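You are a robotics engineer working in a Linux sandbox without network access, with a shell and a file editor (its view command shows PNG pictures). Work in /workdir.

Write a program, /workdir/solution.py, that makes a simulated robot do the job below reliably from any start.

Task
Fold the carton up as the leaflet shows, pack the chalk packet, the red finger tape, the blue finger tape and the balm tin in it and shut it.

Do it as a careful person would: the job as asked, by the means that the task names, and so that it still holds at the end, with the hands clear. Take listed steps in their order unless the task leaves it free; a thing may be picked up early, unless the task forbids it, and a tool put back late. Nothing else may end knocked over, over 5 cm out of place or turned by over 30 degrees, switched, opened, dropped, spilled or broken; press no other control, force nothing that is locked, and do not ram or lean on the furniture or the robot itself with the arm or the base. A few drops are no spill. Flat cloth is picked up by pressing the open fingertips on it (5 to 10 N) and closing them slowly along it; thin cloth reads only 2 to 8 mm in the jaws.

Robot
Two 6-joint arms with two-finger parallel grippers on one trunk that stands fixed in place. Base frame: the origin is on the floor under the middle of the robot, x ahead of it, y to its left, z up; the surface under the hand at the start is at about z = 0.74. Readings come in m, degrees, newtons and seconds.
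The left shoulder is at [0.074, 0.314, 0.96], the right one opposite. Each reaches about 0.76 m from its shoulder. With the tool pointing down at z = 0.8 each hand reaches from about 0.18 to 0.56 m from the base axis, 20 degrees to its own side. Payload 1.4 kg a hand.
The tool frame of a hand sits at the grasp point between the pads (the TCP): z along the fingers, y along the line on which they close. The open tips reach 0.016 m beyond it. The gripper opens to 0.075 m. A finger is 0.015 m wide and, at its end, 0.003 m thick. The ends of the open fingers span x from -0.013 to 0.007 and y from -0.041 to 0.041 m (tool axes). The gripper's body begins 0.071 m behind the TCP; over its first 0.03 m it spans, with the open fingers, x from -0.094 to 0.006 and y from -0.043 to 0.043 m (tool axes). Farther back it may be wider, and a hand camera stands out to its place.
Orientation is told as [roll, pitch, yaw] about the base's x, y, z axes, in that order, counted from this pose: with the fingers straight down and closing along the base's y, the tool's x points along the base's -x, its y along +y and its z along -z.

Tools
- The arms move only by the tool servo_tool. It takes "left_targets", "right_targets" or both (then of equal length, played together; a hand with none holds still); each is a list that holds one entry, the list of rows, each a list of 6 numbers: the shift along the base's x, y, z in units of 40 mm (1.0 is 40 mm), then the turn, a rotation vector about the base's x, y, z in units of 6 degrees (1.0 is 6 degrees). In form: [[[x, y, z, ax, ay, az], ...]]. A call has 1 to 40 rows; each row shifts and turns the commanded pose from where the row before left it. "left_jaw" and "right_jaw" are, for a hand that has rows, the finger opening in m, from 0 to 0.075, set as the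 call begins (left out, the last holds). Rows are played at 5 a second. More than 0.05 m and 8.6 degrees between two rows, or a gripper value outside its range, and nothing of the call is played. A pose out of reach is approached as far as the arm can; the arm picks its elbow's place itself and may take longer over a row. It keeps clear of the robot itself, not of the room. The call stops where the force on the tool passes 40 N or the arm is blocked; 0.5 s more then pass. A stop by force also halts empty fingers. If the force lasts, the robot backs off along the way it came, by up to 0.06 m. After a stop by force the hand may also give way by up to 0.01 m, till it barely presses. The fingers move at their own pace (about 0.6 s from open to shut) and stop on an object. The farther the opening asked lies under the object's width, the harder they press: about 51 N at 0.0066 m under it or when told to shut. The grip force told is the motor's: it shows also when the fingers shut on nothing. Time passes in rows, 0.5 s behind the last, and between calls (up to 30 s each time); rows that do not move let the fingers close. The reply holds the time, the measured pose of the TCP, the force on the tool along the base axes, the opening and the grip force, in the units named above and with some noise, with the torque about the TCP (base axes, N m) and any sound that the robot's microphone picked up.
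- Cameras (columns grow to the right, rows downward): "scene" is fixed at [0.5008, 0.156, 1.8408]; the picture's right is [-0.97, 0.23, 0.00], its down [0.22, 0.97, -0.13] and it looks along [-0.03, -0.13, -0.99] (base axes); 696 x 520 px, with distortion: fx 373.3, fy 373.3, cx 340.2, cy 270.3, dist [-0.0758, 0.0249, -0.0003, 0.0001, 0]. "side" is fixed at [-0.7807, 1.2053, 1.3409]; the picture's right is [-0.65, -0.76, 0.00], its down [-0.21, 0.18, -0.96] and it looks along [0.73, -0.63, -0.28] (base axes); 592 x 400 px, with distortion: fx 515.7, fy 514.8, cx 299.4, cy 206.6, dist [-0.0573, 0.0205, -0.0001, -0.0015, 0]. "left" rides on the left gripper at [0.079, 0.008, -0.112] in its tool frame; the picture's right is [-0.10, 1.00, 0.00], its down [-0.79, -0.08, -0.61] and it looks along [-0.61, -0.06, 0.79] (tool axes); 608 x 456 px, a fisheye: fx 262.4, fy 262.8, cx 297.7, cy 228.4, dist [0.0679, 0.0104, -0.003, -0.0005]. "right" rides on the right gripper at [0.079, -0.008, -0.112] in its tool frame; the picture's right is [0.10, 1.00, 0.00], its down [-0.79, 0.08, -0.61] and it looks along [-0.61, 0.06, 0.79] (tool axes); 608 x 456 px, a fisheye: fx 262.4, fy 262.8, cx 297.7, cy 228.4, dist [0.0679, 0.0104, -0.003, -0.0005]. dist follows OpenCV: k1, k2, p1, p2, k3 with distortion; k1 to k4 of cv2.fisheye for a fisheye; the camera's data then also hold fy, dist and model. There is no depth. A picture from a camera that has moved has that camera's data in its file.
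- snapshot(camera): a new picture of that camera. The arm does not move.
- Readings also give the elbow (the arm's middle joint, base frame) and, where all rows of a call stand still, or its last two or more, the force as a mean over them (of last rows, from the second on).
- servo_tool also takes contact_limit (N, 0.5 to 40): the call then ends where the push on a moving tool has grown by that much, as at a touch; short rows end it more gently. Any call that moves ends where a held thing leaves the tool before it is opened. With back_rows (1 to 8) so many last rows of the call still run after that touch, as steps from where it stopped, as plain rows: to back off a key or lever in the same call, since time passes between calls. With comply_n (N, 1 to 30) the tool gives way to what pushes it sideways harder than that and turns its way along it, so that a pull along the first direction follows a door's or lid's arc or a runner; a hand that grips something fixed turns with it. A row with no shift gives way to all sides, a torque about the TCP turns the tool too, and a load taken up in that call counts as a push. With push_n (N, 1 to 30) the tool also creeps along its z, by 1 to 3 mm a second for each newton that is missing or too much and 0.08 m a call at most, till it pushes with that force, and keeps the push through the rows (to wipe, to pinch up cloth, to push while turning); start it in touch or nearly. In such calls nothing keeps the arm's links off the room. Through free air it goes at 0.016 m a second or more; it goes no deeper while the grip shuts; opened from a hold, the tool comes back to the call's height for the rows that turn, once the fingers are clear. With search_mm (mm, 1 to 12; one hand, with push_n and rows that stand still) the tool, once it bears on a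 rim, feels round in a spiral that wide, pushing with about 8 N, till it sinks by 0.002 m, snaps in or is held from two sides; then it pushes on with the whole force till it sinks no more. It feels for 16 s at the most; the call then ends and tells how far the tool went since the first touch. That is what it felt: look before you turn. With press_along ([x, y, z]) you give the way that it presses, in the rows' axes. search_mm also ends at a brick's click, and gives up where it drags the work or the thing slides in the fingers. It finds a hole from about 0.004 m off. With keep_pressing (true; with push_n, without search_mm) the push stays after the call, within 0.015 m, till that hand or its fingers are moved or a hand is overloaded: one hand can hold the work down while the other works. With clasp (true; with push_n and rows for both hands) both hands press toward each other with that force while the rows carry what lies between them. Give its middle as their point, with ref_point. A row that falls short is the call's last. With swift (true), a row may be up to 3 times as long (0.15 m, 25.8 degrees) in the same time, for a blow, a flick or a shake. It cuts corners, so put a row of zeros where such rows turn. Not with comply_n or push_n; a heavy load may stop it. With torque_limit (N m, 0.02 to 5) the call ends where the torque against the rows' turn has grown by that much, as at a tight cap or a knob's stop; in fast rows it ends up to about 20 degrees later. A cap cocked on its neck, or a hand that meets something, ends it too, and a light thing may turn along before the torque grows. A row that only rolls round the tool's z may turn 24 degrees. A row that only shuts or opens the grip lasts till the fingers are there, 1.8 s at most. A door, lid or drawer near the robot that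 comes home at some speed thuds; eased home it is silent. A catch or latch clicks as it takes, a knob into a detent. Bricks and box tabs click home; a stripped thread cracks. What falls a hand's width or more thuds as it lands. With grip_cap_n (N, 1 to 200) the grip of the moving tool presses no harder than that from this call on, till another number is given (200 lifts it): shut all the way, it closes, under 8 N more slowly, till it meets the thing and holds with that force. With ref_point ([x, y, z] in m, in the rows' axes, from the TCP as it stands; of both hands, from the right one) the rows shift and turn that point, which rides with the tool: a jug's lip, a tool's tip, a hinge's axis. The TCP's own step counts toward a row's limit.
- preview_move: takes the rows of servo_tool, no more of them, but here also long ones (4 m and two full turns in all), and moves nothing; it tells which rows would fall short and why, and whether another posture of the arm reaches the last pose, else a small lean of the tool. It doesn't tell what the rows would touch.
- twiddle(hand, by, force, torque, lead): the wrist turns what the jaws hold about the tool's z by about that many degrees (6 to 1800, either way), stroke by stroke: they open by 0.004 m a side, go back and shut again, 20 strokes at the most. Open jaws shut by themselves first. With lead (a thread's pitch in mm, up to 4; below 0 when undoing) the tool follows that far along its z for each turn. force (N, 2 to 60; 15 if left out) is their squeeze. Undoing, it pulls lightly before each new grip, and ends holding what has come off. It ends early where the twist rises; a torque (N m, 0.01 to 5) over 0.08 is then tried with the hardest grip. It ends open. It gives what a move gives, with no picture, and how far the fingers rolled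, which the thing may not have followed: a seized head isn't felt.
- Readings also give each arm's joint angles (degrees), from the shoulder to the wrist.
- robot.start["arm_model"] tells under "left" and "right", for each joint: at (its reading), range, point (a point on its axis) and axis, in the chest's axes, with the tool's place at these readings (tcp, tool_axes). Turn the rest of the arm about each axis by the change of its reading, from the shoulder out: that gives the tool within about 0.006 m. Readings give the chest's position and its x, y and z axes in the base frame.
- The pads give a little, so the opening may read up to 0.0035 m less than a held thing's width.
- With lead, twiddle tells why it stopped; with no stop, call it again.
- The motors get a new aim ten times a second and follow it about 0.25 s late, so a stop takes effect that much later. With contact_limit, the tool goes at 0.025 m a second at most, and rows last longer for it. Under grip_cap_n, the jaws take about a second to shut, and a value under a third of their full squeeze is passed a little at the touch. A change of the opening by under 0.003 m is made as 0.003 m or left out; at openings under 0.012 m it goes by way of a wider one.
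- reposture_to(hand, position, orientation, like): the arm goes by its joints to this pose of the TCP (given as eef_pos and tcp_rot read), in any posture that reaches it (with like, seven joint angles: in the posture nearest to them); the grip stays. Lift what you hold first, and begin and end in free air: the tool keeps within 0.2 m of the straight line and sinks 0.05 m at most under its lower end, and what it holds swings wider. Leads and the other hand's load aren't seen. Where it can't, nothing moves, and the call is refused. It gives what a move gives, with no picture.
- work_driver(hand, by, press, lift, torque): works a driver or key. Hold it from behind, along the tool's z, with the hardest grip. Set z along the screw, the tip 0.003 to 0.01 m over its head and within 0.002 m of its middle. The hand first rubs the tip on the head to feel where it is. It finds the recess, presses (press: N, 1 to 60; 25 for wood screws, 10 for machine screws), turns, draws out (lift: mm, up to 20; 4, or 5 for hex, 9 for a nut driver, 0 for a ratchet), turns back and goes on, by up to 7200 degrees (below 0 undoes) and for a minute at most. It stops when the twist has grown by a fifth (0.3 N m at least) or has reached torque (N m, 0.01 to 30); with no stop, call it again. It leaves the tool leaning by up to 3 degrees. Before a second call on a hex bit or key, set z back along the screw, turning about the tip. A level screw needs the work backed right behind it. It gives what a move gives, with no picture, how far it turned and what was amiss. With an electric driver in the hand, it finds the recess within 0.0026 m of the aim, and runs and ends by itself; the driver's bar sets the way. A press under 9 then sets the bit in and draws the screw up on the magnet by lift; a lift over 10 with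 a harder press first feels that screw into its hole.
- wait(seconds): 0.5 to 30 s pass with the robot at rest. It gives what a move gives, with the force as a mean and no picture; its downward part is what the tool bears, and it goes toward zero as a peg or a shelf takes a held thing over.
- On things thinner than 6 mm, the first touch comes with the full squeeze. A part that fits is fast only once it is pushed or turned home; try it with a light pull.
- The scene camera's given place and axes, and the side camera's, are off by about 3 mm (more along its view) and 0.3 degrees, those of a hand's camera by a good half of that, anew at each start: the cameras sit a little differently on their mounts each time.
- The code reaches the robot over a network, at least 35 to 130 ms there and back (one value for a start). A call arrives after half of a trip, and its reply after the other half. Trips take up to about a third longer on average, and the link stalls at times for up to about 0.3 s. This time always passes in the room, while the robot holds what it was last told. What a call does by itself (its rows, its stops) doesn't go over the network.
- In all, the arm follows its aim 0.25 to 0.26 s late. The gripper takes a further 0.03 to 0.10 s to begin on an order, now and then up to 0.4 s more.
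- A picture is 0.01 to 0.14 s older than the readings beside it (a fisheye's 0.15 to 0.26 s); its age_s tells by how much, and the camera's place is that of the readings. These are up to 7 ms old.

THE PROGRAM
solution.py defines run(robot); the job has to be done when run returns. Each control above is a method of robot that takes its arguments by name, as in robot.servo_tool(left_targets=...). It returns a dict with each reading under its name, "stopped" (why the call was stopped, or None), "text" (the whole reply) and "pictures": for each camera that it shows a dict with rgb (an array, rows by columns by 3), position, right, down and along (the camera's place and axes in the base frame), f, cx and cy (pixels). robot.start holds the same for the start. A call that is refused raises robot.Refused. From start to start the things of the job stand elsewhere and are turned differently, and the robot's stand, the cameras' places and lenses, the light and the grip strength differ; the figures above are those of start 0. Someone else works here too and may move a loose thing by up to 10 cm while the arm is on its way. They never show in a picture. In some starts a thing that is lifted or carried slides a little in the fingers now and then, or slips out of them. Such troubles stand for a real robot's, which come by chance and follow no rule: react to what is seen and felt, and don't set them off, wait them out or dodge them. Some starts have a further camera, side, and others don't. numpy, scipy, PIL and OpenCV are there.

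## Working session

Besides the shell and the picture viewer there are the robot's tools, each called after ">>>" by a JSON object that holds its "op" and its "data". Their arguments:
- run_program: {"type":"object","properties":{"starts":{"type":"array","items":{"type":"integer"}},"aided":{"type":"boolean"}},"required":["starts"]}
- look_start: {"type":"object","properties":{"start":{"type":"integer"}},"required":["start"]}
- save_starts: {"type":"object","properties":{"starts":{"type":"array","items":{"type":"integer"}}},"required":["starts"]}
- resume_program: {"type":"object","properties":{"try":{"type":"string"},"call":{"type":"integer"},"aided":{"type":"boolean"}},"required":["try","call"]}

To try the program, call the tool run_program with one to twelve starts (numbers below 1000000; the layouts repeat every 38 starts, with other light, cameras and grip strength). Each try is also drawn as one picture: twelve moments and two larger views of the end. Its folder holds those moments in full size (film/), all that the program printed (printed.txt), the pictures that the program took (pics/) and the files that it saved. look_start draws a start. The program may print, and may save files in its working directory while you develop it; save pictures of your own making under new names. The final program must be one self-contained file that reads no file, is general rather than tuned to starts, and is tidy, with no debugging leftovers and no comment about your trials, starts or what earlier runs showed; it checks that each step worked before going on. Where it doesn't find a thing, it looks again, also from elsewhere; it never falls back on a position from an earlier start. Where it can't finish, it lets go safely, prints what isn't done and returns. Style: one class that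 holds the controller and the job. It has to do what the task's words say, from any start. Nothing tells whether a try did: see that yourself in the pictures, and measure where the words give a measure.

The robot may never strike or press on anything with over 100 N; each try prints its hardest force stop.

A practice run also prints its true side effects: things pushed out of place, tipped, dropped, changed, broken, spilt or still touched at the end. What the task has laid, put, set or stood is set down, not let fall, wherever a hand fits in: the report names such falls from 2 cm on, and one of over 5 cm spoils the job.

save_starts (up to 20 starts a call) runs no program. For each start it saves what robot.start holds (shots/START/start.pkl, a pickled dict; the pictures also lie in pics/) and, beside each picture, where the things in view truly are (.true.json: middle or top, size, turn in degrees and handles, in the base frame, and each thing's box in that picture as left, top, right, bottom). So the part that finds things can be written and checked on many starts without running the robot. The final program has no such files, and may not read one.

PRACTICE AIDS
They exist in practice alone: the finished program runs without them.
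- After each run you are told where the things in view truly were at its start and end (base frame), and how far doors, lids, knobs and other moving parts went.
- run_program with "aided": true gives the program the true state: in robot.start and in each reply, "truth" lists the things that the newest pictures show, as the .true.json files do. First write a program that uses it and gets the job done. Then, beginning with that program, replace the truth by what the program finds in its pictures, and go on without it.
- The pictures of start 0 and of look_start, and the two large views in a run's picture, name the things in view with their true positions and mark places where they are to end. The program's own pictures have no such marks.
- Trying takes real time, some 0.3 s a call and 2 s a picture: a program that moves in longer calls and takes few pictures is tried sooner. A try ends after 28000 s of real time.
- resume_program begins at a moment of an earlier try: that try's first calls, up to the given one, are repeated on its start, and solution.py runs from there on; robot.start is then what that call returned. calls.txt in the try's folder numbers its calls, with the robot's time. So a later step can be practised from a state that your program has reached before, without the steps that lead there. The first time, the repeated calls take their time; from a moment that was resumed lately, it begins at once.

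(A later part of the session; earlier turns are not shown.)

```bash
cd /workdir && cat src/d_see.py && cat devtail.py
```

```text
    # ------------------------------------------------------------------ seeing

    def view(self, camera):
        """A new picture, with its colours taken against the table's and the camera's true place."""
        self.call("wait", seconds=0.5)
        view = develop(self.call("snapshot", camera=camera)["pictures"][camera])
        view.colour -= self.table_colour[camera]
        table = view.colour[(abs(view.colour) < [0.06, 0.06, 0.8]).all(2)]
        view.colour -= np.median(table, 0) if len(table) > 3000 else 0
        view.bare = self.edge + 0.012, self.foot - 0.005
        if camera in HANDS:
            self.arms[camera].droop += 0.12 * np.clip(self.load(camera) / STIFFNESS, -DEGREE, DEGREE)
            read_tcp, read_turn = self.chain(camera, self.joints(camera))[:2]
            tcp, turn = self.pose(camera)
            view.mount = read_turn.T @ (view.eye - read_tcp), read_turn.T @ view.axes
            view.eye, view.axes = tcp + turn @ (view.mount[0] + self.arms[camera].error[17:]), turn @ view.mount[1]
        return view

    def fit(self, view, place, folds, doubt, reaches, parts=PARTS):
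        """Shift the camera, the carton and its folds till the rims of the parts lie on the picture's edges.

        `doubt` tells how far each may be off: the camera's place and axes, the carton's place and
        heading, the folds that are not flat. Returns the new place and folds, and whether they fit well.
        """
        sigma = np.repeat(doubt * np.array([1, DEGREE, 1, DEGREE, DEGREE]), [3, 3, 2, 1, len(PARTS)])
        sigma[9:] *= [folds[part] != 0 for part in PARTS]
        moved = np.zeros(len(sigma))
        for reach in reaches:
            turns, shifts = panel_frames(place, folds)
            seen = seek_rims(view, turns, shifts, reach, parts)
            if seen is None:
                return place, folds, False
            axes = np.einsum("pij,pj->pi", turns, [np.cross(panel.outward, UP) for panel in PANELS.values()])
            pivots = shifts + np.einsum("pij,pj->pi", turns, [
                panel.outward * panel.crease + UP * CARD / 2 for panel in PANELS.values()])
            swing = (np.cross(seen.points[:, None] - pivots, seen.across[:, None]) * axes).sum(2)
            jacobian = seen.scale[:, None] * sigma * np.c_[
                -seen.across, -np.cross(seen.points - view.eye, seen.across), seen.across[:, :2],
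                np.cross(seen.points - shifts[0], seen.across)[:, 2], swing * CARRIES[seen.owner]]
            step, trust = np.zeros(len(sigma)), seen.found * seen.weight
            for spread in reach / 2, reach / 3, reach / 5, reach / 5:
                weight = trust / (1 + ((seen.offset - jacobian @ step) / spread) ** 2) ** 2 / 2
                covariance = np.linalg.inv(jacobian.T @ (jacobian * weight[:, None]) + np.eye(len(sigma)))
                step = covariance @ (jacobian.T @ (weight * seen.offset) - moved)
            agree = trust @ (abs(seen.offset - jacobian @ step) < 1.2)
            moved, step = moved + step, step * sigma
            view.eye, view.axes = view.eye + step[:3], spin(step[3:6]) @ view.axes
            view.doubt = (covariance * np.outer(sigma, sigma))[:6, :6]
            place = place + step[6:9] / [1, 1, DEGREE]
            folds = {part: folds[part] + change / DEGREE for part, change in zip(PARTS, step[9:])}
        self.quality = agree, agree / (1e-9 + seen.weight @ np.maximum(seen.clear, seen.found))
        return place, folds, agree > max(50, 0.45 * seen.weight @ np.maximum(seen.clear, seen.found))

    def find_folds(self, view, place, folds, spans, parts):
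        """The folds, within their spans, at which the parts' rims agree best with the picture."""
        def score(trial):
            seen = seek_rims(view, *panel_frames(place, trial), coarse, parts)
            agree = seen.weight @ (seen.found * (1 - (seen.offset / (coarse + 1)) ** 2) - 0.4 * seen.clear) if seen else 0
            return agree - 0.02 * sum(abs(trial[part] - folds[part]) for part in spans)

        coarse = 2.0 * len(spans)
        grid = product(*(np.arange(low, high + 1, coarse) for low, high in spans.values()))
        return max(({**folds, **dict(zip(spans, angles))} for angles in grid), key=score)

    def note(self, view, unsure):
        """Take the carton's place and folds from a hand's view; `unsure` gives spans for folds that have changed."""
        def carried(roots):
            return [part for part in PARTS if any(hangs_on(part, root) for root in roots)]

        # Two folds in a row are sought together; otherwise each by itself, from the base outward.
        searches = [unsure] if len(unsure) == 2 else [{part: span} for part, span in unsure.items()]
        sure = [part for part in PARTS if part not in carried(unsure)]
        guesses = self.folds, {**self.folds, **{part: np.mean(span) for part, span in unsure.items()}}
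        camera, headings = (view.eye, view.axes), self.place[2] + np.arange(-36, 37, 3)
        for wide in False, True:
            place = self.place
            if wide:
                place = max((match(view, card_solids(guess), "table", place, 0.14, headings, 0.004) for guess in guesses),
                            key=lambda entry: entry[0])[1]
            view.eye, view.axes = camera
            place, folds, _ = self.fit(view, place, self.folds, [0.001, 0.2, 0.015, 4, 2], (16, 10, 6, 3), sure)
            for number, spans in enumerate(searches):
                later = carried([part for others in searches[number + 1:] for part in others])
                folds = self.find_folds(view, place, folds, spans, [part for part in carried(spans) if part not in later])
            view.eye, view.axes = camera
            place, folds, good = self.fit(view, place, folds, [0.001, 0.2, 0.005, 1, 4], (6, 4, 3, 2))
            if good:
                self.place, self.folds = place, folds
                return
        self.place = self.find_carton(self.overview(), guesses, headings)
        raise Fault("the carton does not look as expected")

    def overview(self):
        """Two views of the scene camera; the arms hide different parts of the table in them."""
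        views = []
        for aside in 0.13, HOME[1]:
            for hand in HANDS:
                self.rise(hand, TABLE + 0.19)
            self.move({hand: Way(np.r_[HOME[0], aside * side, TABLE + 0.19], DOWN) for hand, side in HANDS.items()},
                      step=0.03, degrees=7)
            views.append(self.view("scene"))
        return views

    def find_carton(self, views, guesses, headings):
        """The carton's place in the scene camera's views, given guesses of its folds."""
        found = [(*match(view, card_solids(folds), "table", TABLE_MIDDLE, (0.25, 0.35), headings, 0.008), view, folds)
                 for view in views for folds in guesses]
        score, place, view, folds = max(found, key=lambda entry: entry[0])
        if score < 0.5:
            raise Fault("the carton is not to be seen")
        return self.fit(view, place, folds, [0, 0, 0.02, 5, 5], (6, 3, 2))[0]

    def find_item(self, view, name, centre, span, cell):
        """The item's place, if the view shows it within the span of the centre."""
        item = ITEMS[name]
        score, place = match(view, item.solids, "ground", centre, span,
                             [0] if item.round else np.arange(0, 360, 10), cell, item.height)
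        if score > 0.6:
            return match(view, item.solids, "ground", place, 3 * cell,
                         place[2] + ([0] if item.round else np.arange(-8, 9, 2)), cell / 2, item.height)
        return 0, None

    def find_items(self, views, names):
        for name in names:
            score, place = max((self.find_item(view, name, TABLE_MIDDLE, (0.36, 0.62), 0.003) for view in views),
                               key=lambda entry: entry[0])
            self.items.pop(name, None)
            if score > 0.65:
                self.items[name] = place

    def survey(self):
        """Find the blank, the things, the table's near edge, the wall on the right and the leaflet's foot."""
        views = self.overview()
        self.place = self.find_carton(views, [self.folds], np.arange(0, 360, 4))
        self.find_items(views, ITEMS)
        colours = [read(view, project(view, TABLE_GRID)) for view in views]
        table, card, white = (np.max([cv2.blur(likeness(colour, kind), (3, 3)) for colour in colours], 0) > 0.6
                              for kind in ("table", "card", "white"))
        self.ground = patches(cv2.dilate((table | card).astype(np.uint8), np.ones((3, 3))), 19, 19)
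        x, y = TABLE_GRID[..., 0], TABLE_GRID[..., 1]
        table = patches(table & self.ground, 7, 7)
        self.edge = np.percentile(np.where(table, x, 1).min(0)[abs(y[0]) < 0.55], 12) - 0.005
        self.wall = np.percentile(np.where(table, y, 0).min(1)[abs(x[:, 0] - self.edge - 0.22) < 0.2], 15) - 0.005
        paper = white & ~self.ground & (x > self.place[0] + 0.14) & (abs(y) < 0.33)
        self.leaflet = TABLE_GRID[patches(cv2.morphologyEx(paper.astype(np.uint8), cv2.MORPH_CLOSE, np.ones((7, 7))), 40, 5)]
        ahead = self.leaflet[:, 0]
        self.foot = np.percentile(ahead[ahead < ahead.min() + 0.04], 5) if len(ahead) else np.inf

    def plan_work(self):
        """Choose where the carton is folded, with its lid to the nearer side, and which hand takes which end."""
        lid_left = cos(self.place[2]) > 0
        self.front, self.back = ("right", "left") if lid_left else ("left", "right")
        self.near = -1 if lid_left else 1       # the side of the carton's own x that faces the robot
        y = max(-0.055, self.wall + 0.44) if lid_left else max(0.055, self.wall + 0.535)
        self.bench = np.array([max(np.clip(self.foot - 0.145, 0.395, 0.41), self.edge + 0.085), y, 0 if lid_left else 180])
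        self.far_bench = np.r_[max(np.clip(self.foot - 0.165, 0.35, 0.385), self.edge + 0.04), self.bench[1:]]

    def viewpoint(self, hand, spread, high):
        """A pose, drawn at random, from which the hand sees the blank: all of it from high up, or as at work."""
        side, homeward = HANDS[hand], self.homeward(hand, self.at(0, 0.07))
        for _ in range(100):
            x, y, z, roll, lean, tilt = spread.uniform([-0.1, -0.08, 0.06, -25, 0, -25], [0.11, 0.22, 0.13, 115, 30, 45])
            point, camera = np.r_[self.bench[:2] + [x, side * y], TABLE], about(UP, -side * roll) @ -X
            if high:
                camera = about(UP, roll - 45) @ homeward
                point, z, lean, tilt = self.at(0, 0.07) + camera * (0.1 + x) + homeward * y / 2, 0.2, lean / 2, tilt / 2
            way = raised(Way(point, slant(camera, lean, side * np.cross(UP, camera), tilt)), TABLE + z)
            if self.clear_of_room(way._replace(at=way.at + 0.03 * X)) and not self.hindrance(hand, [way], 50):
                return way
        raise Fault(f"the {hand} hand cannot get over the blank")

    def calibrate(self, hand, spread):
        """Learn how the arm is off its told model, from its camera's views of the flat blank."""
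        def misfit(error):
            rows = []
            for q, view, weight in sights:
                tcp, turn = self.true_pose(hand, q, error * ARM_ERROR)
                eye = tcp + turn @ (view.mount[0] + (error * ARM_ERROR)[17:])
                rows.append(weight @ np.r_[eye - view.eye, between(view.axes, turn @ view.mount[1])])
            return np.r_[np.ravel(rows), error]

        arm, sights = self.arms[hand], []
        arm.error = np.zeros(len(ARM_ERROR))
        for _ in range(2 * SIGHTS):
            high = len(sights) < 5
            self.move({hand: self.viewpoint(hand, spread, high)}, step=0.025, degrees=7)
            view = self.view(hand)
            if high:
                seen = match(view, card_solids(self.folds), "table", self.place, 0.08,
                             self.place[2] + np.arange(-12, 13, 2), 0.004)[1]
                twist = about(UP, self.place[2] - seen[2])
                view.eye, view.axes = np.r_[self.place[:2], 0] + twist @ (view.eye - np.r_[seen[:2], 0]), twist @ view.axes
            if not self.fit(view, self.place, self.folds, [0.015, 4, 0, 0, 0], (20, 14, 10, 6, 3, 2))[2]:
                continue
            weight = np.linalg.inv(np.linalg.cholesky(view.doubt + np.diag(UNEXPLAINED ** 2)))
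            sights.append((self.joints(hand) - FLEX * self.load(hand), view, weight))
            if len(sights) in (2, 5, 9, 15, SIGHTS):
                result = least_squares(misfit, arm.error / ARM_ERROR, loss="soft_l1", f_scale=1.5, max_nfev=20)
                arm.error = result.x * ARM_ERROR
            if len(sights) == SIGHTS:
                self.misfit = result.fun[:-len(ARM_ERROR)].reshape(-1, 6)
                return np.median(abs(result.fun)) < 1.5
        return False

    def get_bearings(self):
        def learn(attempt):
            self.survey()
            self.plan_work()
            for hand in list(unlearnt):
                if self.calibrate(hand, np.random.default_rng(attempt)):
                    unlearnt.remove(hand)
                self.withdraw(hand)

        unlearnt = list(HANDS)
        self.persist("the cameras do not agree on where the carton is", lambda: None, lambda: not unlearnt, learn, 3)
import pickle, os, glob, traceback, time as _time
np.set_printoptions(precision=3,suppress=True,linewidth=200)
def _name(n): return n[7:].replace('lid flap','flap').replace('lid wing','wing')
def _ab(n): return ''.join(w[0] for w in n.split())
_SKIP=('robot','f','inside')
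class Dev(CartonPacker):
    """Logs, saves pictures and states; the truth (if aided) is only logged."""
    def __init__(s,robot,res=None):
        s.f=open('log.txt','w'); s.k=0; s.truth=[]; s.ang={}; s.tplace=None; s.off=np.zeros(2); s.t0=_time.time(); s.stage=''
        if res:
            d=glob.glob(f'/workdir/runs/{res[0]:03d}_start{res[2]}')[0]; s.__dict__.update(pickle.load(open(glob.glob(f'{d}/st_{res[1]:04d}*.pkl')[0],'rb'))); s.robot=robot; s.t0=_time.time()
        else: super().__init__(robot)
    def log(s,*a): print(s.k,*a,file=s.f,flush=True)
    def mark(s,name):
        s.log('####',name,f"t={s.now['time']:.0f} real={_time.time()-s.t0:.0f}"); pickle.dump({k:v for k,v in vars(s).items() if k not in _SKIP},open(f'st_{s.k:04d}.pkl','wb'))
    def call(s,control,**a):
        s.k+=1; r=super().call(control,**a)
        if control=='preview_move':
            if 'would fall' in r['text']: s.short=' '.join(r['text'].split())[:200]; print(s.k,s.short,file=open('short.txt','a'))
        else: print(s.k,control,r['text'],file=open('texts.txt','a'))
        if r.get('stopped'): s.log('!! STOP',r['stopped'])
        for l in re.findall('heard:.*',r['text']): s.log('   SOUND',l)
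        if control=='snapshot':
            c=a['camera']; s.file=f'p{s.k:04d}{c[:2]}'; cv2.imwrite(s.file+'.png',r['pictures'][c]['rgb'][...,::-1]); s.truth=r.get('truth') or []
            s.pic={k:v for k,v in r['pictures'][c].items() if k!='rgb'}
            s.ang.update({_name(t['name']):t['now'] for t in s.truth if 'now' in t})
            for t in s.truth:
                if t['name']=='carton': s.tplace=np.r_[t['centre'][:2],t['yaw']]; s.ttilt=t['tilt']
        return r
    def view(s,camera):
        v=super().view(camera)
        pickle.dump(dict(c=camera,view={k:x for k,x in vars(v).items() if k!='colour'},table=s.table_colour[camera],seed=1,truth=s.truth,ang=s.ang,tplace=s.tplace,place=s.place,folds=s.folds,items=s.items,
            q=s.joints(camera)-FLEX*s.load(camera) if camera in HANDS else None,pose=s.pose(camera) if camera in HANDS else None),open(s.file+'.pkl','wb'))
        return v
    def note(s,view,unsure):
        pickle.dump(unsure,open(s.file+'.uns','wb'))
        try: super().note(view,unsure)
        finally:
            o=f'  {s.file[-2:]} {s.place[:2].round(3)} {s.place[2]:.1f} q={s.quality[0]:.0f},{s.quality[1]:.2f}'
            if s.tplace is not None: o+=f' e={np.r_[(s.place[:2]-s.tplace[:2]-s.off)*1e3,wrap(s.place[2]-s.tplace[2])].round(1)}'+(f' TILT{s.ttilt}' if s.ttilt>1 else '')
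            seen={_name(t['name']) for t in s.truth if 'now' in t}
            s.log(o,*[f"{_ab(p)}={s.folds[p]:.0f}"+(f'/{s.ang[p]:.0f}' if p in seen else '') for p in PARTS if p in unsure or p in seen and abs(s.ang[p]-s.folds[p])>5])
    def survey(s):
        super().survey()
        if s.tplace is not None: s.off=s.place[:2]-s.tplace[:2]
        s.log('survey',s.place,'off',s.off*1e3,f'edge {s.edge:.3f} wall {s.wall:.3f}',{k[:4]:v.round(2) for k,v in s.items.items()})
    def plan_work(s):
        super().plan_work(); s.log(f'foot {s.foot:.3f} bench',s.bench,s.far_bench)
    def calibrate(s,hand,sp):
        s.misfit=np.zeros((1,6)); r=super().calibrate(hand,sp); s.log('calibrated',hand,r,np.sqrt((s.misfit**2).mean(0)).round(1),np.degrees(s.arms[hand].error[:6]).round(1),(s.arms[hand].error[[10,11,12,17,18,19]]*1e3).round(1)); return r
    def find_item(s,view,name,*a):
        r=super().find_item(view,name,*a); e=''
        T=[t for t in s.truth if t['name'] in name]
        if T and r[1] is not None:
            t=min(T,key=lambda t:np.linalg.norm(t['centre'][:2]-r[1][:2])); e=f"e={((r[1][:2]-t['centre'][:2]-s.off)*1e3).round()} z={t['centre'][2]} tilt={t['tilt']}"
        if view.fisheye: s.log('   item',name[:4],f'{r[0]:.2f}',r[1],e)
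        return r
    def recover(s):
        import sys; x=sys.exc_info()[1]
        if x: s.log('!! FAULT',repr(x),[(f.name,f.lineno) for f in traceback.extract_tb(x.__traceback__)][1:],getattr(s,'short','') if 'short' in str(x) or 'too ' in str(x) else '')
        super().recover()
    def play(s,plans,*a,**k):
        super().play(plans,*a,**k)
        for h in plans:
            A=s.arms[h]; print(s.k,h[0],int(A.force.any()),*np.degrees(A.goal-s.joints(h)).round(2),*A.heading.round(1),*np.degrees(A.goal).round(),*np.degrees(A.goal-(plans[h][-2][:6] if len(plans[h])>1 else A.goal)).round(2),file=open('joints.txt','a'))
            t=s.arms[h].spot; w=s.aim(h,t); p=s.place_of(h,t); q=p
            if s.place is not None: q=about(UP,-s.place[2])@(p-np.r_[s.place[:2],TABLE])
            print(s.k,h[0],(q*1e3).round(),'err',((p-w.at)*1e3).round(1),'dr',np.degrees(between(w.turn,s.pose(h)[1])).round(),'F',s.push(h,t).round(),'w',round(s.width(h)*1e3,1),'g',s.now[h+'_gripper_force'],file=open('moves.txt','a'))
        import sys; f=sys._getframe(1); names=[]
        while f: names.append(f.f_code.co_name); f=f.f_back
        if s.truth and set(names)&set(PEEK) and 'travel' not in names and 'rise' not in names:
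            s.peek(PEEK[(set(names)&set(PEEK)).pop()])
    def peek(s,parts):
        seen=set(); keep=s.file
        for cam in 'scene',s.back,s.front:
            if not set(parts)<=seen: s.call('snapshot',camera=cam); seen|={_name(t['name']) for t in s.truth if 'now' in t}
        s.file=keep; s.log('      ~',*[f"{_ab(p)}={s.ang[p]:.0f}" for p in parts if p in seen],f'tilt{s.ttilt}' if s.ttilt>1 else '')
PEEK={'close_lid':['back wall','lid','flap','left wing','right wing']}
def _traced(name,marks):
    def f(s,*a,**k):
        if marks: s.mark(name+' '+' '.join(str(x) for x in a if isinstance(x,(str,int))))
        else: s.log(' >',name,*[x if isinstance(x,str) else round(float(x),3) for x in a if isinstance(x,(str,int,float))])
        return getattr(CartonPacker,name)(s,*a,**k)
    setattr(Dev,name,f)
for _n in 'make_room bring fold_side fold_ear right_side fold_front crease_wing crease_flap fold_back pack_item shut'.split(): _traced(_n,True)
for _n in 'start_fold swing start_ear squeeze_ear lift_front roll_front press_wall_top lift_lid push_back_wall set_aside draw_near carry search close_lid press_lid'.split(): _traced(_n,False)
def _flat(c):
    n=lambda:c.near
    return [('get_bearings',c.get_bearings),('make_room',c.make_room),('far',lambda:c.fold_side(-n())),('bring',lambda:c.bring(c.bench)),('near',lambda:c.fold_side(n())),
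      ('be1',lambda:(c.withdraw(c.front),c.fold_ear(c.back,n()))),('be2',lambda:c.fold_ear(c.back,-n())),('fe1',lambda:(c.withdraw(c.back),c.fold_ear(c.front,n()))),('fe2',lambda:c.fold_ear(c.front,-n())),
      ('rs1',lambda:c.right_side(-n())),('rs2',lambda:c.right_side(n())),('front',c.fold_front),('w1',lambda:c.crease_wing(-n())),('w2',lambda:c.crease_wing(n())),('flap',c.crease_flap),('back',c.fold_back)]+[(k[:4].strip(),lambda k=k:c.pack_item(k)) for k in ITEMS]+[('shut',c.shut)]
def dev(robot,res=None,first=None,last=None):
    c=Dev(robot,res)
    try:
        if not first and not last: c.work()
        else:
            L=_flat(c); names=[k for k,_ in L]
            for k,f in L[names.index(first or names[0]):names.index(last or names[-1])+1]: f()
        c.mark('end')
    except Exception as x: c.log('EXC',[(f.name,f.lineno) for f in traceback.extract_tb(x.__traceback__)],repr(x))
    c.call('snapshot',camera='scene'); c.log('truth',{_ab(k):round(v) for k,v in c.ang.items()})
```

```bash
cd /workdir && cat src/a_shape.py
```

```text
# The blank, as it lies flat: x runs across it, y toward the lid, from the middle of the base.
# A panel hangs on its parent by a crease that lies `crease` metres `outward` from that middle.
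Panel = namedtuple("Panel", "parent outward crease width outline")
CARD = 0.003
SIDE_NAMES = {1: "right", -1: "left"}
# Where a crease is worked: a point on it, the way out over the flat card, the card's width, the camera's side.
Crease = namedtuple("Crease", "at out width camera")


def strip(start, end, half_width, half_end=None):
    half_end = half_end or half_width
    return [(-half_width, start), (half_width, start), (half_end, end), (-half_end, end)]


def blank():
    panels = {
        "base": Panel(None, Y, 0, 0, strip(-0.0815, 0.0815, 0.0965)),
        "front wall": Panel("base", -Y, 0.0815, 0.0492, strip(-0.0815, -0.1307, 0.0965)),
        "wall top": Panel("front wall", -Y, 0.1307, 0.0067, strip(-0.1307, -0.1374, 0.094)),
        "inner wall": Panel("wall top", -Y, 0.1374, 0.0466, strip(-0.1374, -0.1845, 0.094, 0.091)),
        "back wall": Panel("base", Y, 0.0815, 0.049, strip(0.0815, 0.1304, 0.0965)),
        "lid": Panel("back wall", Y, 0.1304, 0.153, strip(0.1304, 0.2835, 0.092)),
        "flap": Panel("lid", Y, 0.2835, 0.0415, strip(0.2835, 0.325, 0.087, 0.076))}
    for sign, name in SIDE_NAMES.items():
        side = f"{name} side"
        for part, panel in {
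            side: Panel("base", sign * X, 0.0965, 0.0492, [
                (0.0965, -0.078), (0.1457, -0.078), (0.1457, 0.078), (0.0965, 0.078)]),
            f"{name} front ear": Panel(side, -Y, 0.078, 0.0595, [
                (0.0985, -0.078), (0.1445, -0.078), (0.143, -0.1165), (0.1325, -0.1375), (0.0985, -0.1375)]),
            f"{name} back ear": Panel(side, Y, 0.078, 0.0565, [
                (0.0985, 0.078), (0.1445, 0.078), (0.143, 0.118), (0.1325, 0.1345), (0.0985, 0.1345)]),
            f"{name} wing": Panel("lid", sign * X, 0.092, 0.0407, [
                (0.092, 0.136), (0.107, 0.144), (0.121, 0.16), (0.1327, 0.181), (0.1327, 0.261), (0.092, 0.276)]),
        }.items():
            panels[part] = panel._replace(outline=[(sign * x, y) for x, y in panel.outline])
    return panels


def prism(outline, low, high):
    return np.array([(x, y, z) for z in (low, high) for x, y in outline])


def faces(outline):
    """The ten planes (normal, offset) that bound a piece of card; some may repeat."""
    corners = prism(outline, 0, 0)[:len(outline)]
    normals = np.cross(np.roll(corners, -1, 0) - corners, UP)
    normals *= np.sign(((corners - corners.mean(0)) * normals).sum(1))[:, None]
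    normals /= np.linalg.norm(normals, axis=1)[:, None]
    planes = np.c_[normals, (normals * corners).sum(1)]
    return np.vstack([np.r_[UP, CARD], np.r_[-UP, 0], np.resize(planes, (6, 4))])


def rims(panels, spacing=0.004):
    """Points along both rims of every panel: rows of place, direction and the panel's number."""
    rows = []
    for number, panel in enumerate(panels.values()):
        for a, b in zip(np.array(panel.outline), np.roll(panel.outline, -1, 0)):
            count = int(np.linalg.norm(b - a) / spacing)
            rows += [[*(a + (b - a) * (k + 0.5) / count), z, *unit(b - a), 0, number]
                     for k in range(count) for z in (0, CARD)]
    return np.array(rows)


PANELS = blank()
PARTS = list(PANELS)
FACES = np.array([faces(panel.outline) for panel in PANELS.values()])
RIMS = rims(PANELS)


def disc(radius):
    return [(radius * cos(angle), radius * sin(angle)) for angle in range(0, 360, 20)]


def ring(colour):
    return [(colour, prism(disc(0.024), 0, 0.02)), ("ground", prism(disc(0.0135), 0.02, 0.02))]


# The things to pack; a slot is given in the base frame's axes, from the middle of the carton.
Item = namedtuple("Item", "solids height radius round hand slot")
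ITEMS = {
    "chalk packet": Item([("white", prism(strip(-0.025, 0.025, 0.0375), 0, 0.024)),
                          ("blue", prism(strip(-0.025, -0.008, 0.0375), 0.024, 0.024))],
                         0.024, 0.045, False, "left", (-0.041, -0.029)),
    "red finger tape": Item(ring("red"), 0.02, 0.024, True, "left", (0.043, -0.03)),
    "blue finger tape": Item(ring("blue"), 0.02, 0.024, True, "right", (-0.038, 0.033)),
    "balm tin": Item([("green", prism(disc(0.025), 0, 0.02))], 0.02, 0.025, True, "right", (0.038, 0.033))}


def hangs_on(part, other):
    return part == other or part is not None and hangs_on(PANELS[part].parent, other)


CARRIES = np.array([[hangs_on(part, other) for other in PARTS] for part in PARTS])


def panel_frames(place, folds):
    """The turns and shifts that take the panels from the flat blank to where they are."""
    turns, shifts = [about(UP, place[2])], [np.r_[place[:2], TABLE]]
    for part in PARTS[1:]:
        panel = PANELS[part]
        turn, shift = turns[PARTS.index(panel.parent)], shifts[PARTS.index(panel.parent)]
        fold = about(np.cross(panel.outward, UP), folds[part])
        pivot = panel.outward * panel.crease + UP * CARD / 2
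        turns.append(turn @ fold)
        shifts.append(shift + turn @ (pivot - fold @ pivot))
    return np.array(turns), np.array(shifts)


def card_solids(folds):
    """The carton as coloured solids, in its own frame."""
    turns, shifts = panel_frames(np.zeros(3), folds)
    return [("card", prism(panel.outline, 0, CARD) @ turn.T + shift - TABLE * UP)
            for panel, turn, shift in zip(PANELS.values(), turns, shifts)]


def first_hit(eye, targets, turns, shifts):
    """The number of the panel that the eye sees in the direction of each target, or -1."""
    normals = np.einsum("pij,pfj->pfi", turns, FACES[..., :3])
    gap = FACES[..., 3] + np.einsum("pfi,pi->pf", normals, shifts - eye)
    rate = (normals.reshape(-1, 3) @ (targets - eye).T).reshape(*gap.shape, -1)
    reach = gap[..., None] / np.where(rate == 0, 1e-12, rate)
    enter, leave = np.where(rate < 0, reach, 0).max(1), np.where(rate >= 0, reach, np.inf).min(1)
    enter[enter >= leave] = np.inf
    return np.where(np.isfinite(enter.min(0)), enter.argmin(0), -1)


def develop(picture):
    """A view: the camera's data, and the logarithms of red over green, blue over green, and brightness."""
    light = np.log(cv2.GaussianBlur(picture["rgb"].astype(np.float32), (0, 0), 0.7) + 2)
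    return SimpleNamespace(
        colour=np.dstack([light[..., 0] - light[..., 1], light[..., 2] - light[..., 1], light.mean(2)]),
        eye=np.array(picture["position"], float),
        axes=square(np.array([picture[way] for way in ("right", "down", "along")]).T),
        focal=np.array([picture["f"], picture.get("fy", picture["f"])]), centre=np.array([picture["cx"], picture["cy"]]),
        dist=picture.get("dist", [0] * 5), fisheye=picture.get("model") == "fisheye")


def table_colour(view):
    """Whatever a camera's cast, the table is the greenest surface ahead of the robot."""
    colours = read(view, project(view, TABLE_GRID[45:90, 60:260])).reshape(3, -1).T
    colours = colours[colours[:, 2] > np.percentile(colours[:, 2], 90) - 1.2]
    green = -colours[:, :2].sum(1)
    return np.median(colours[green >= np.percentile(green, 85)], 0)


def project(view, points):
    """Pixels of points in the base frame."""
    x, y, z = np.moveaxis((points - view.eye) @ view.axes, -1, 0)
    k = view.dist
    if view.fisheye:
        radius = np.hypot(x, y) + 1e-12
        angle = np.arctan2(radius, z)
        scale = angle * np.polyval([*k[::-1], 1], np.minimum(angle, 1.5) ** 2) / radius
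        flat = x * scale, y * scale
    else:
        x, y = np.clip([x, y] / np.maximum(z, 1e-3), -2, 2)
        r2 = x * x + y * y
        scale = np.polyval([k[4], k[1], k[0], 1], r2)
        flat = (x * scale + 2 * k[2] * x * y + k[3] * (r2 + 2 * x * x),
                y * scale + 2 * k[3] * x * y + k[2] * (r2 + 2 * y * y))
    return np.stack(flat, -1) * view.focal + view.centre


def read(view, pixels):
    """Redness, blueness and brightness, against the table's, at a 2-D array of pixels."""
    return np.moveaxis(cv2.remap(view.colour, pixels.astype(np.float32), None, cv2.INTER_LINEAR,
                                 borderValue=(0, 0, -9)), -1, 0)


def ramp(value, zero, one):
    return np.clip((value - zero) / (one - zero), 0, 1)


def warmth(colour):
    """0 on the table, 1 on card."""
    return (colour[0] - colour[1]) / 0.39


def likeness(colour, kind):
    """How much, from 0 to 1, colours look like a kind of surface."""
    red, blue, bright = colour
    if kind == "ground":
        return np.maximum(likeness(colour, "table"), likeness(colour, "card"))
    return ramp(bright, -1.7, -1.4) * {
        "table": lambda: ramp(abs(red), 0.11, 0.07) * ramp(abs(blue), 0.11, 0.07),
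        "card": lambda: ramp(warmth(colour), 0.45, 0.7) * ramp(blue + 0.15 * red, 0.05, 0.01),
        "white": lambda: ramp(abs(red - 0.16), 0.1, 0.06) * ramp(blue, 0, 0.04) * ramp(bright, -0.7, -0.45),
        "blue": lambda: ramp(blue - red, 0.17, 0.33),
        "red": lambda: ramp(red, 0.3, 0.5) * ramp(blue + 0.15 * red, 0.01, 0.05),
        "green": lambda: ramp(red, -0.1, -0.2) * ramp(blue, -0.02, -0.07),
    }[kind]()


def patches(mask, width, depth):
    """Those connected patches of a mask on the table's grid that hold a block of this size, in cells."""
    mask = mask.astype(np.uint8)
    labels = cv2.connectedComponents(mask)[1]
    return np.isin(labels, labels[cv2.erode(mask, np.ones((depth, width)), borderValue=0) > 0])


def match(view, solids, around, centre, span, headings, cell, height=0.0):
    """Where on the table, within span of centre, the view best shows coloured convex solids.

    The solids are (kind, corners), later ones hiding earlier ones, and stand on the kind `around`.
    Returns the score, from 0 to 1, and the place (x, y, heading).
    """
    level = TABLE + height
    middle = np.r_[centre[:2], level]
    shadows = []
    for heading in headings:
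        corners = [np.r_[centre[:2], TABLE] + solid @ about(UP, heading).T - view.eye for _, solid in solids]
        shadows.append([(view.eye + part * ((level - view.eye[2]) / part[:, 2:]) - middle)[:, :2] / cell
                        for part in corners])
    band = max(2, round(0.008 / cell))
    half = np.ceil(np.abs(np.vstack(sum(shadows, []))).max(0)).astype(int) + band + 1
    room = np.ceil(np.ones(2) * span / cell).astype(int)
    grid = np.stack(np.meshgrid(*[np.arange(-n, n + 1) * cell for n in half + room], 0), -1)[:, :, 0]
    colour = read(view, project(view, middle + grid))
    kinds = list(dict.fromkeys([around] + [kind for kind, _ in solids]))
    maps = [likeness(colour, kind).astype(np.float32) for kind in kinds]
    best = 0, np.r_[centre[:2], headings[0]]
    for heading, shadow in zip(headings, shadows):
        labels = np.zeros(2 * half[::-1] + 1, np.uint8)
        for (kind, _), outline in zip(solids, shadow):
            hull = cv2.convexHull(np.round((outline + half) * 16).astype(np.int32))
            cv2.fillConvexPoly(labels, hull, kinds.index(kind), shift=4)
        near = cv2.dilate(labels, np.ones((2 * band + 1,) * 2)) > 0
        masks = [((labels == number) & near).astype(np.float32) for number in range(len(kinds))]
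        score = np.prod([cv2.matchTemplate(seen, mask / max(1, mask.sum()), cv2.TM_CCORR).clip(0)
                         for seen, mask in zip(maps, masks)], 0) ** (1 / len(kinds))
        _, top, _, where = cv2.minMaxLoc(score)
        if top > best[0]:
            best = top, np.r_[centre[:2] + (where - room) * cell, heading]
    return best


def seek_rims(view, turns, shifts, reach, parts=PARTS):
    """Find the picture's edges within `reach` pixels of those rims of the parts that should show."""
    rims = RIMS[np.isin(RIMS[:, 6], [PARTS.index(part) for part in parts])]
    owner = rims[:, 6].astype(int)
    points = np.einsum("nij,nj->ni", turns[owner], rims[:, :3]) + shifts[owner]
    along = np.einsum("nij,nj->ni", turns[owner], rims[:, 3:6])
    across = np.cross(points - view.eye, along)
    across /= np.linalg.norm(across, axis=1)[:, None] + 1e-12
    hits = np.array([first_hit(view.eye, points + across * step, turns, shifts) for step in (-3e-4, 3e-4)])
    # Card that faces up is brighter than card that stands; against the table its colour tells.
    facing = turns[:, 2, 2] * np.sign(((view.eye - shifts) * turns[:, :, 2]).sum(1))
    shade, outer = np.diff(np.maximum(facing, 0)[hits], axis=0)[0], (hits < 0).any(0)
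    sign = np.where(outer, np.sign(hits[1] - hits[0]), np.sign(shade))
    keep = (hits == owner).any(0) & (outer | (abs(shade) > 0.4))
    if not keep.any():
        return None
    owner, points, along, outer = owner[keep], points[keep], along[keep], outer[keep]
    across = (across * sign[:, None])[keep]
    pixels = project(view, points)
    normal, tangent = ((project(view, points + 1e-4 * way) - pixels) * 1e4 for way in (across, along))
    scale, length = np.linalg.norm(normal, axis=1), np.linalg.norm(tangent, axis=1) + 1e-9
    steps = np.arange(-reach - 3, reach + 3.1, 0.5)
    line = pixels[:, None] + steps[:, None] * (normal / scale[:, None])[:, None]
    colour = np.mean([read(view, line + k * (tangent / length[:, None])[:, None]) for k in (-1.5, 0, 1.5)], 0)
    card, table = likeness(colour, "card"), likeness(colour, "table")
    behind = view.eye[0] + (points - view.eye)[:, 0] * (view.eye[2] - TABLE) / (view.eye - points)[:, 2]
    on_table = (view.bare[0] < behind) & (behind < view.bare[1])
    table = np.where(on_table[:, None], table, ramp(warmth(colour), 0.55, 0.35))
    signal = np.where(outer[:, None], warmth(colour) / 0.5, colour[2] / 0.2)
    slope = signal[:, 9:-3] - signal[:, 3:-9]
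    strength = slope * card[:, 12:] * np.where(outer[:, None], table, card)[:, :-12]
    rows, best = np.arange(len(points)), strength.argmax(1)
    before, top, after = (slope[rows, np.clip(best + k, 0, slope.shape[1] - 1)] for k in (-1, 0, 1))
    fine = np.clip(0.5 * (after - before) / np.maximum(2 * top - before - after, 1e-6), -1, 1)
    return SimpleNamespace(
        owner=owner, points=points, across=across, scale=scale, pixels=pixels,
        offset=steps[6:-6][best] + fine / 2, found=ramp(strength[rows, best], 0.3, 0.9),
        clear=np.maximum(card, table)[:, [0, -1]].min(1), weight=np.minimum(1, length / scale * 1.3))
```

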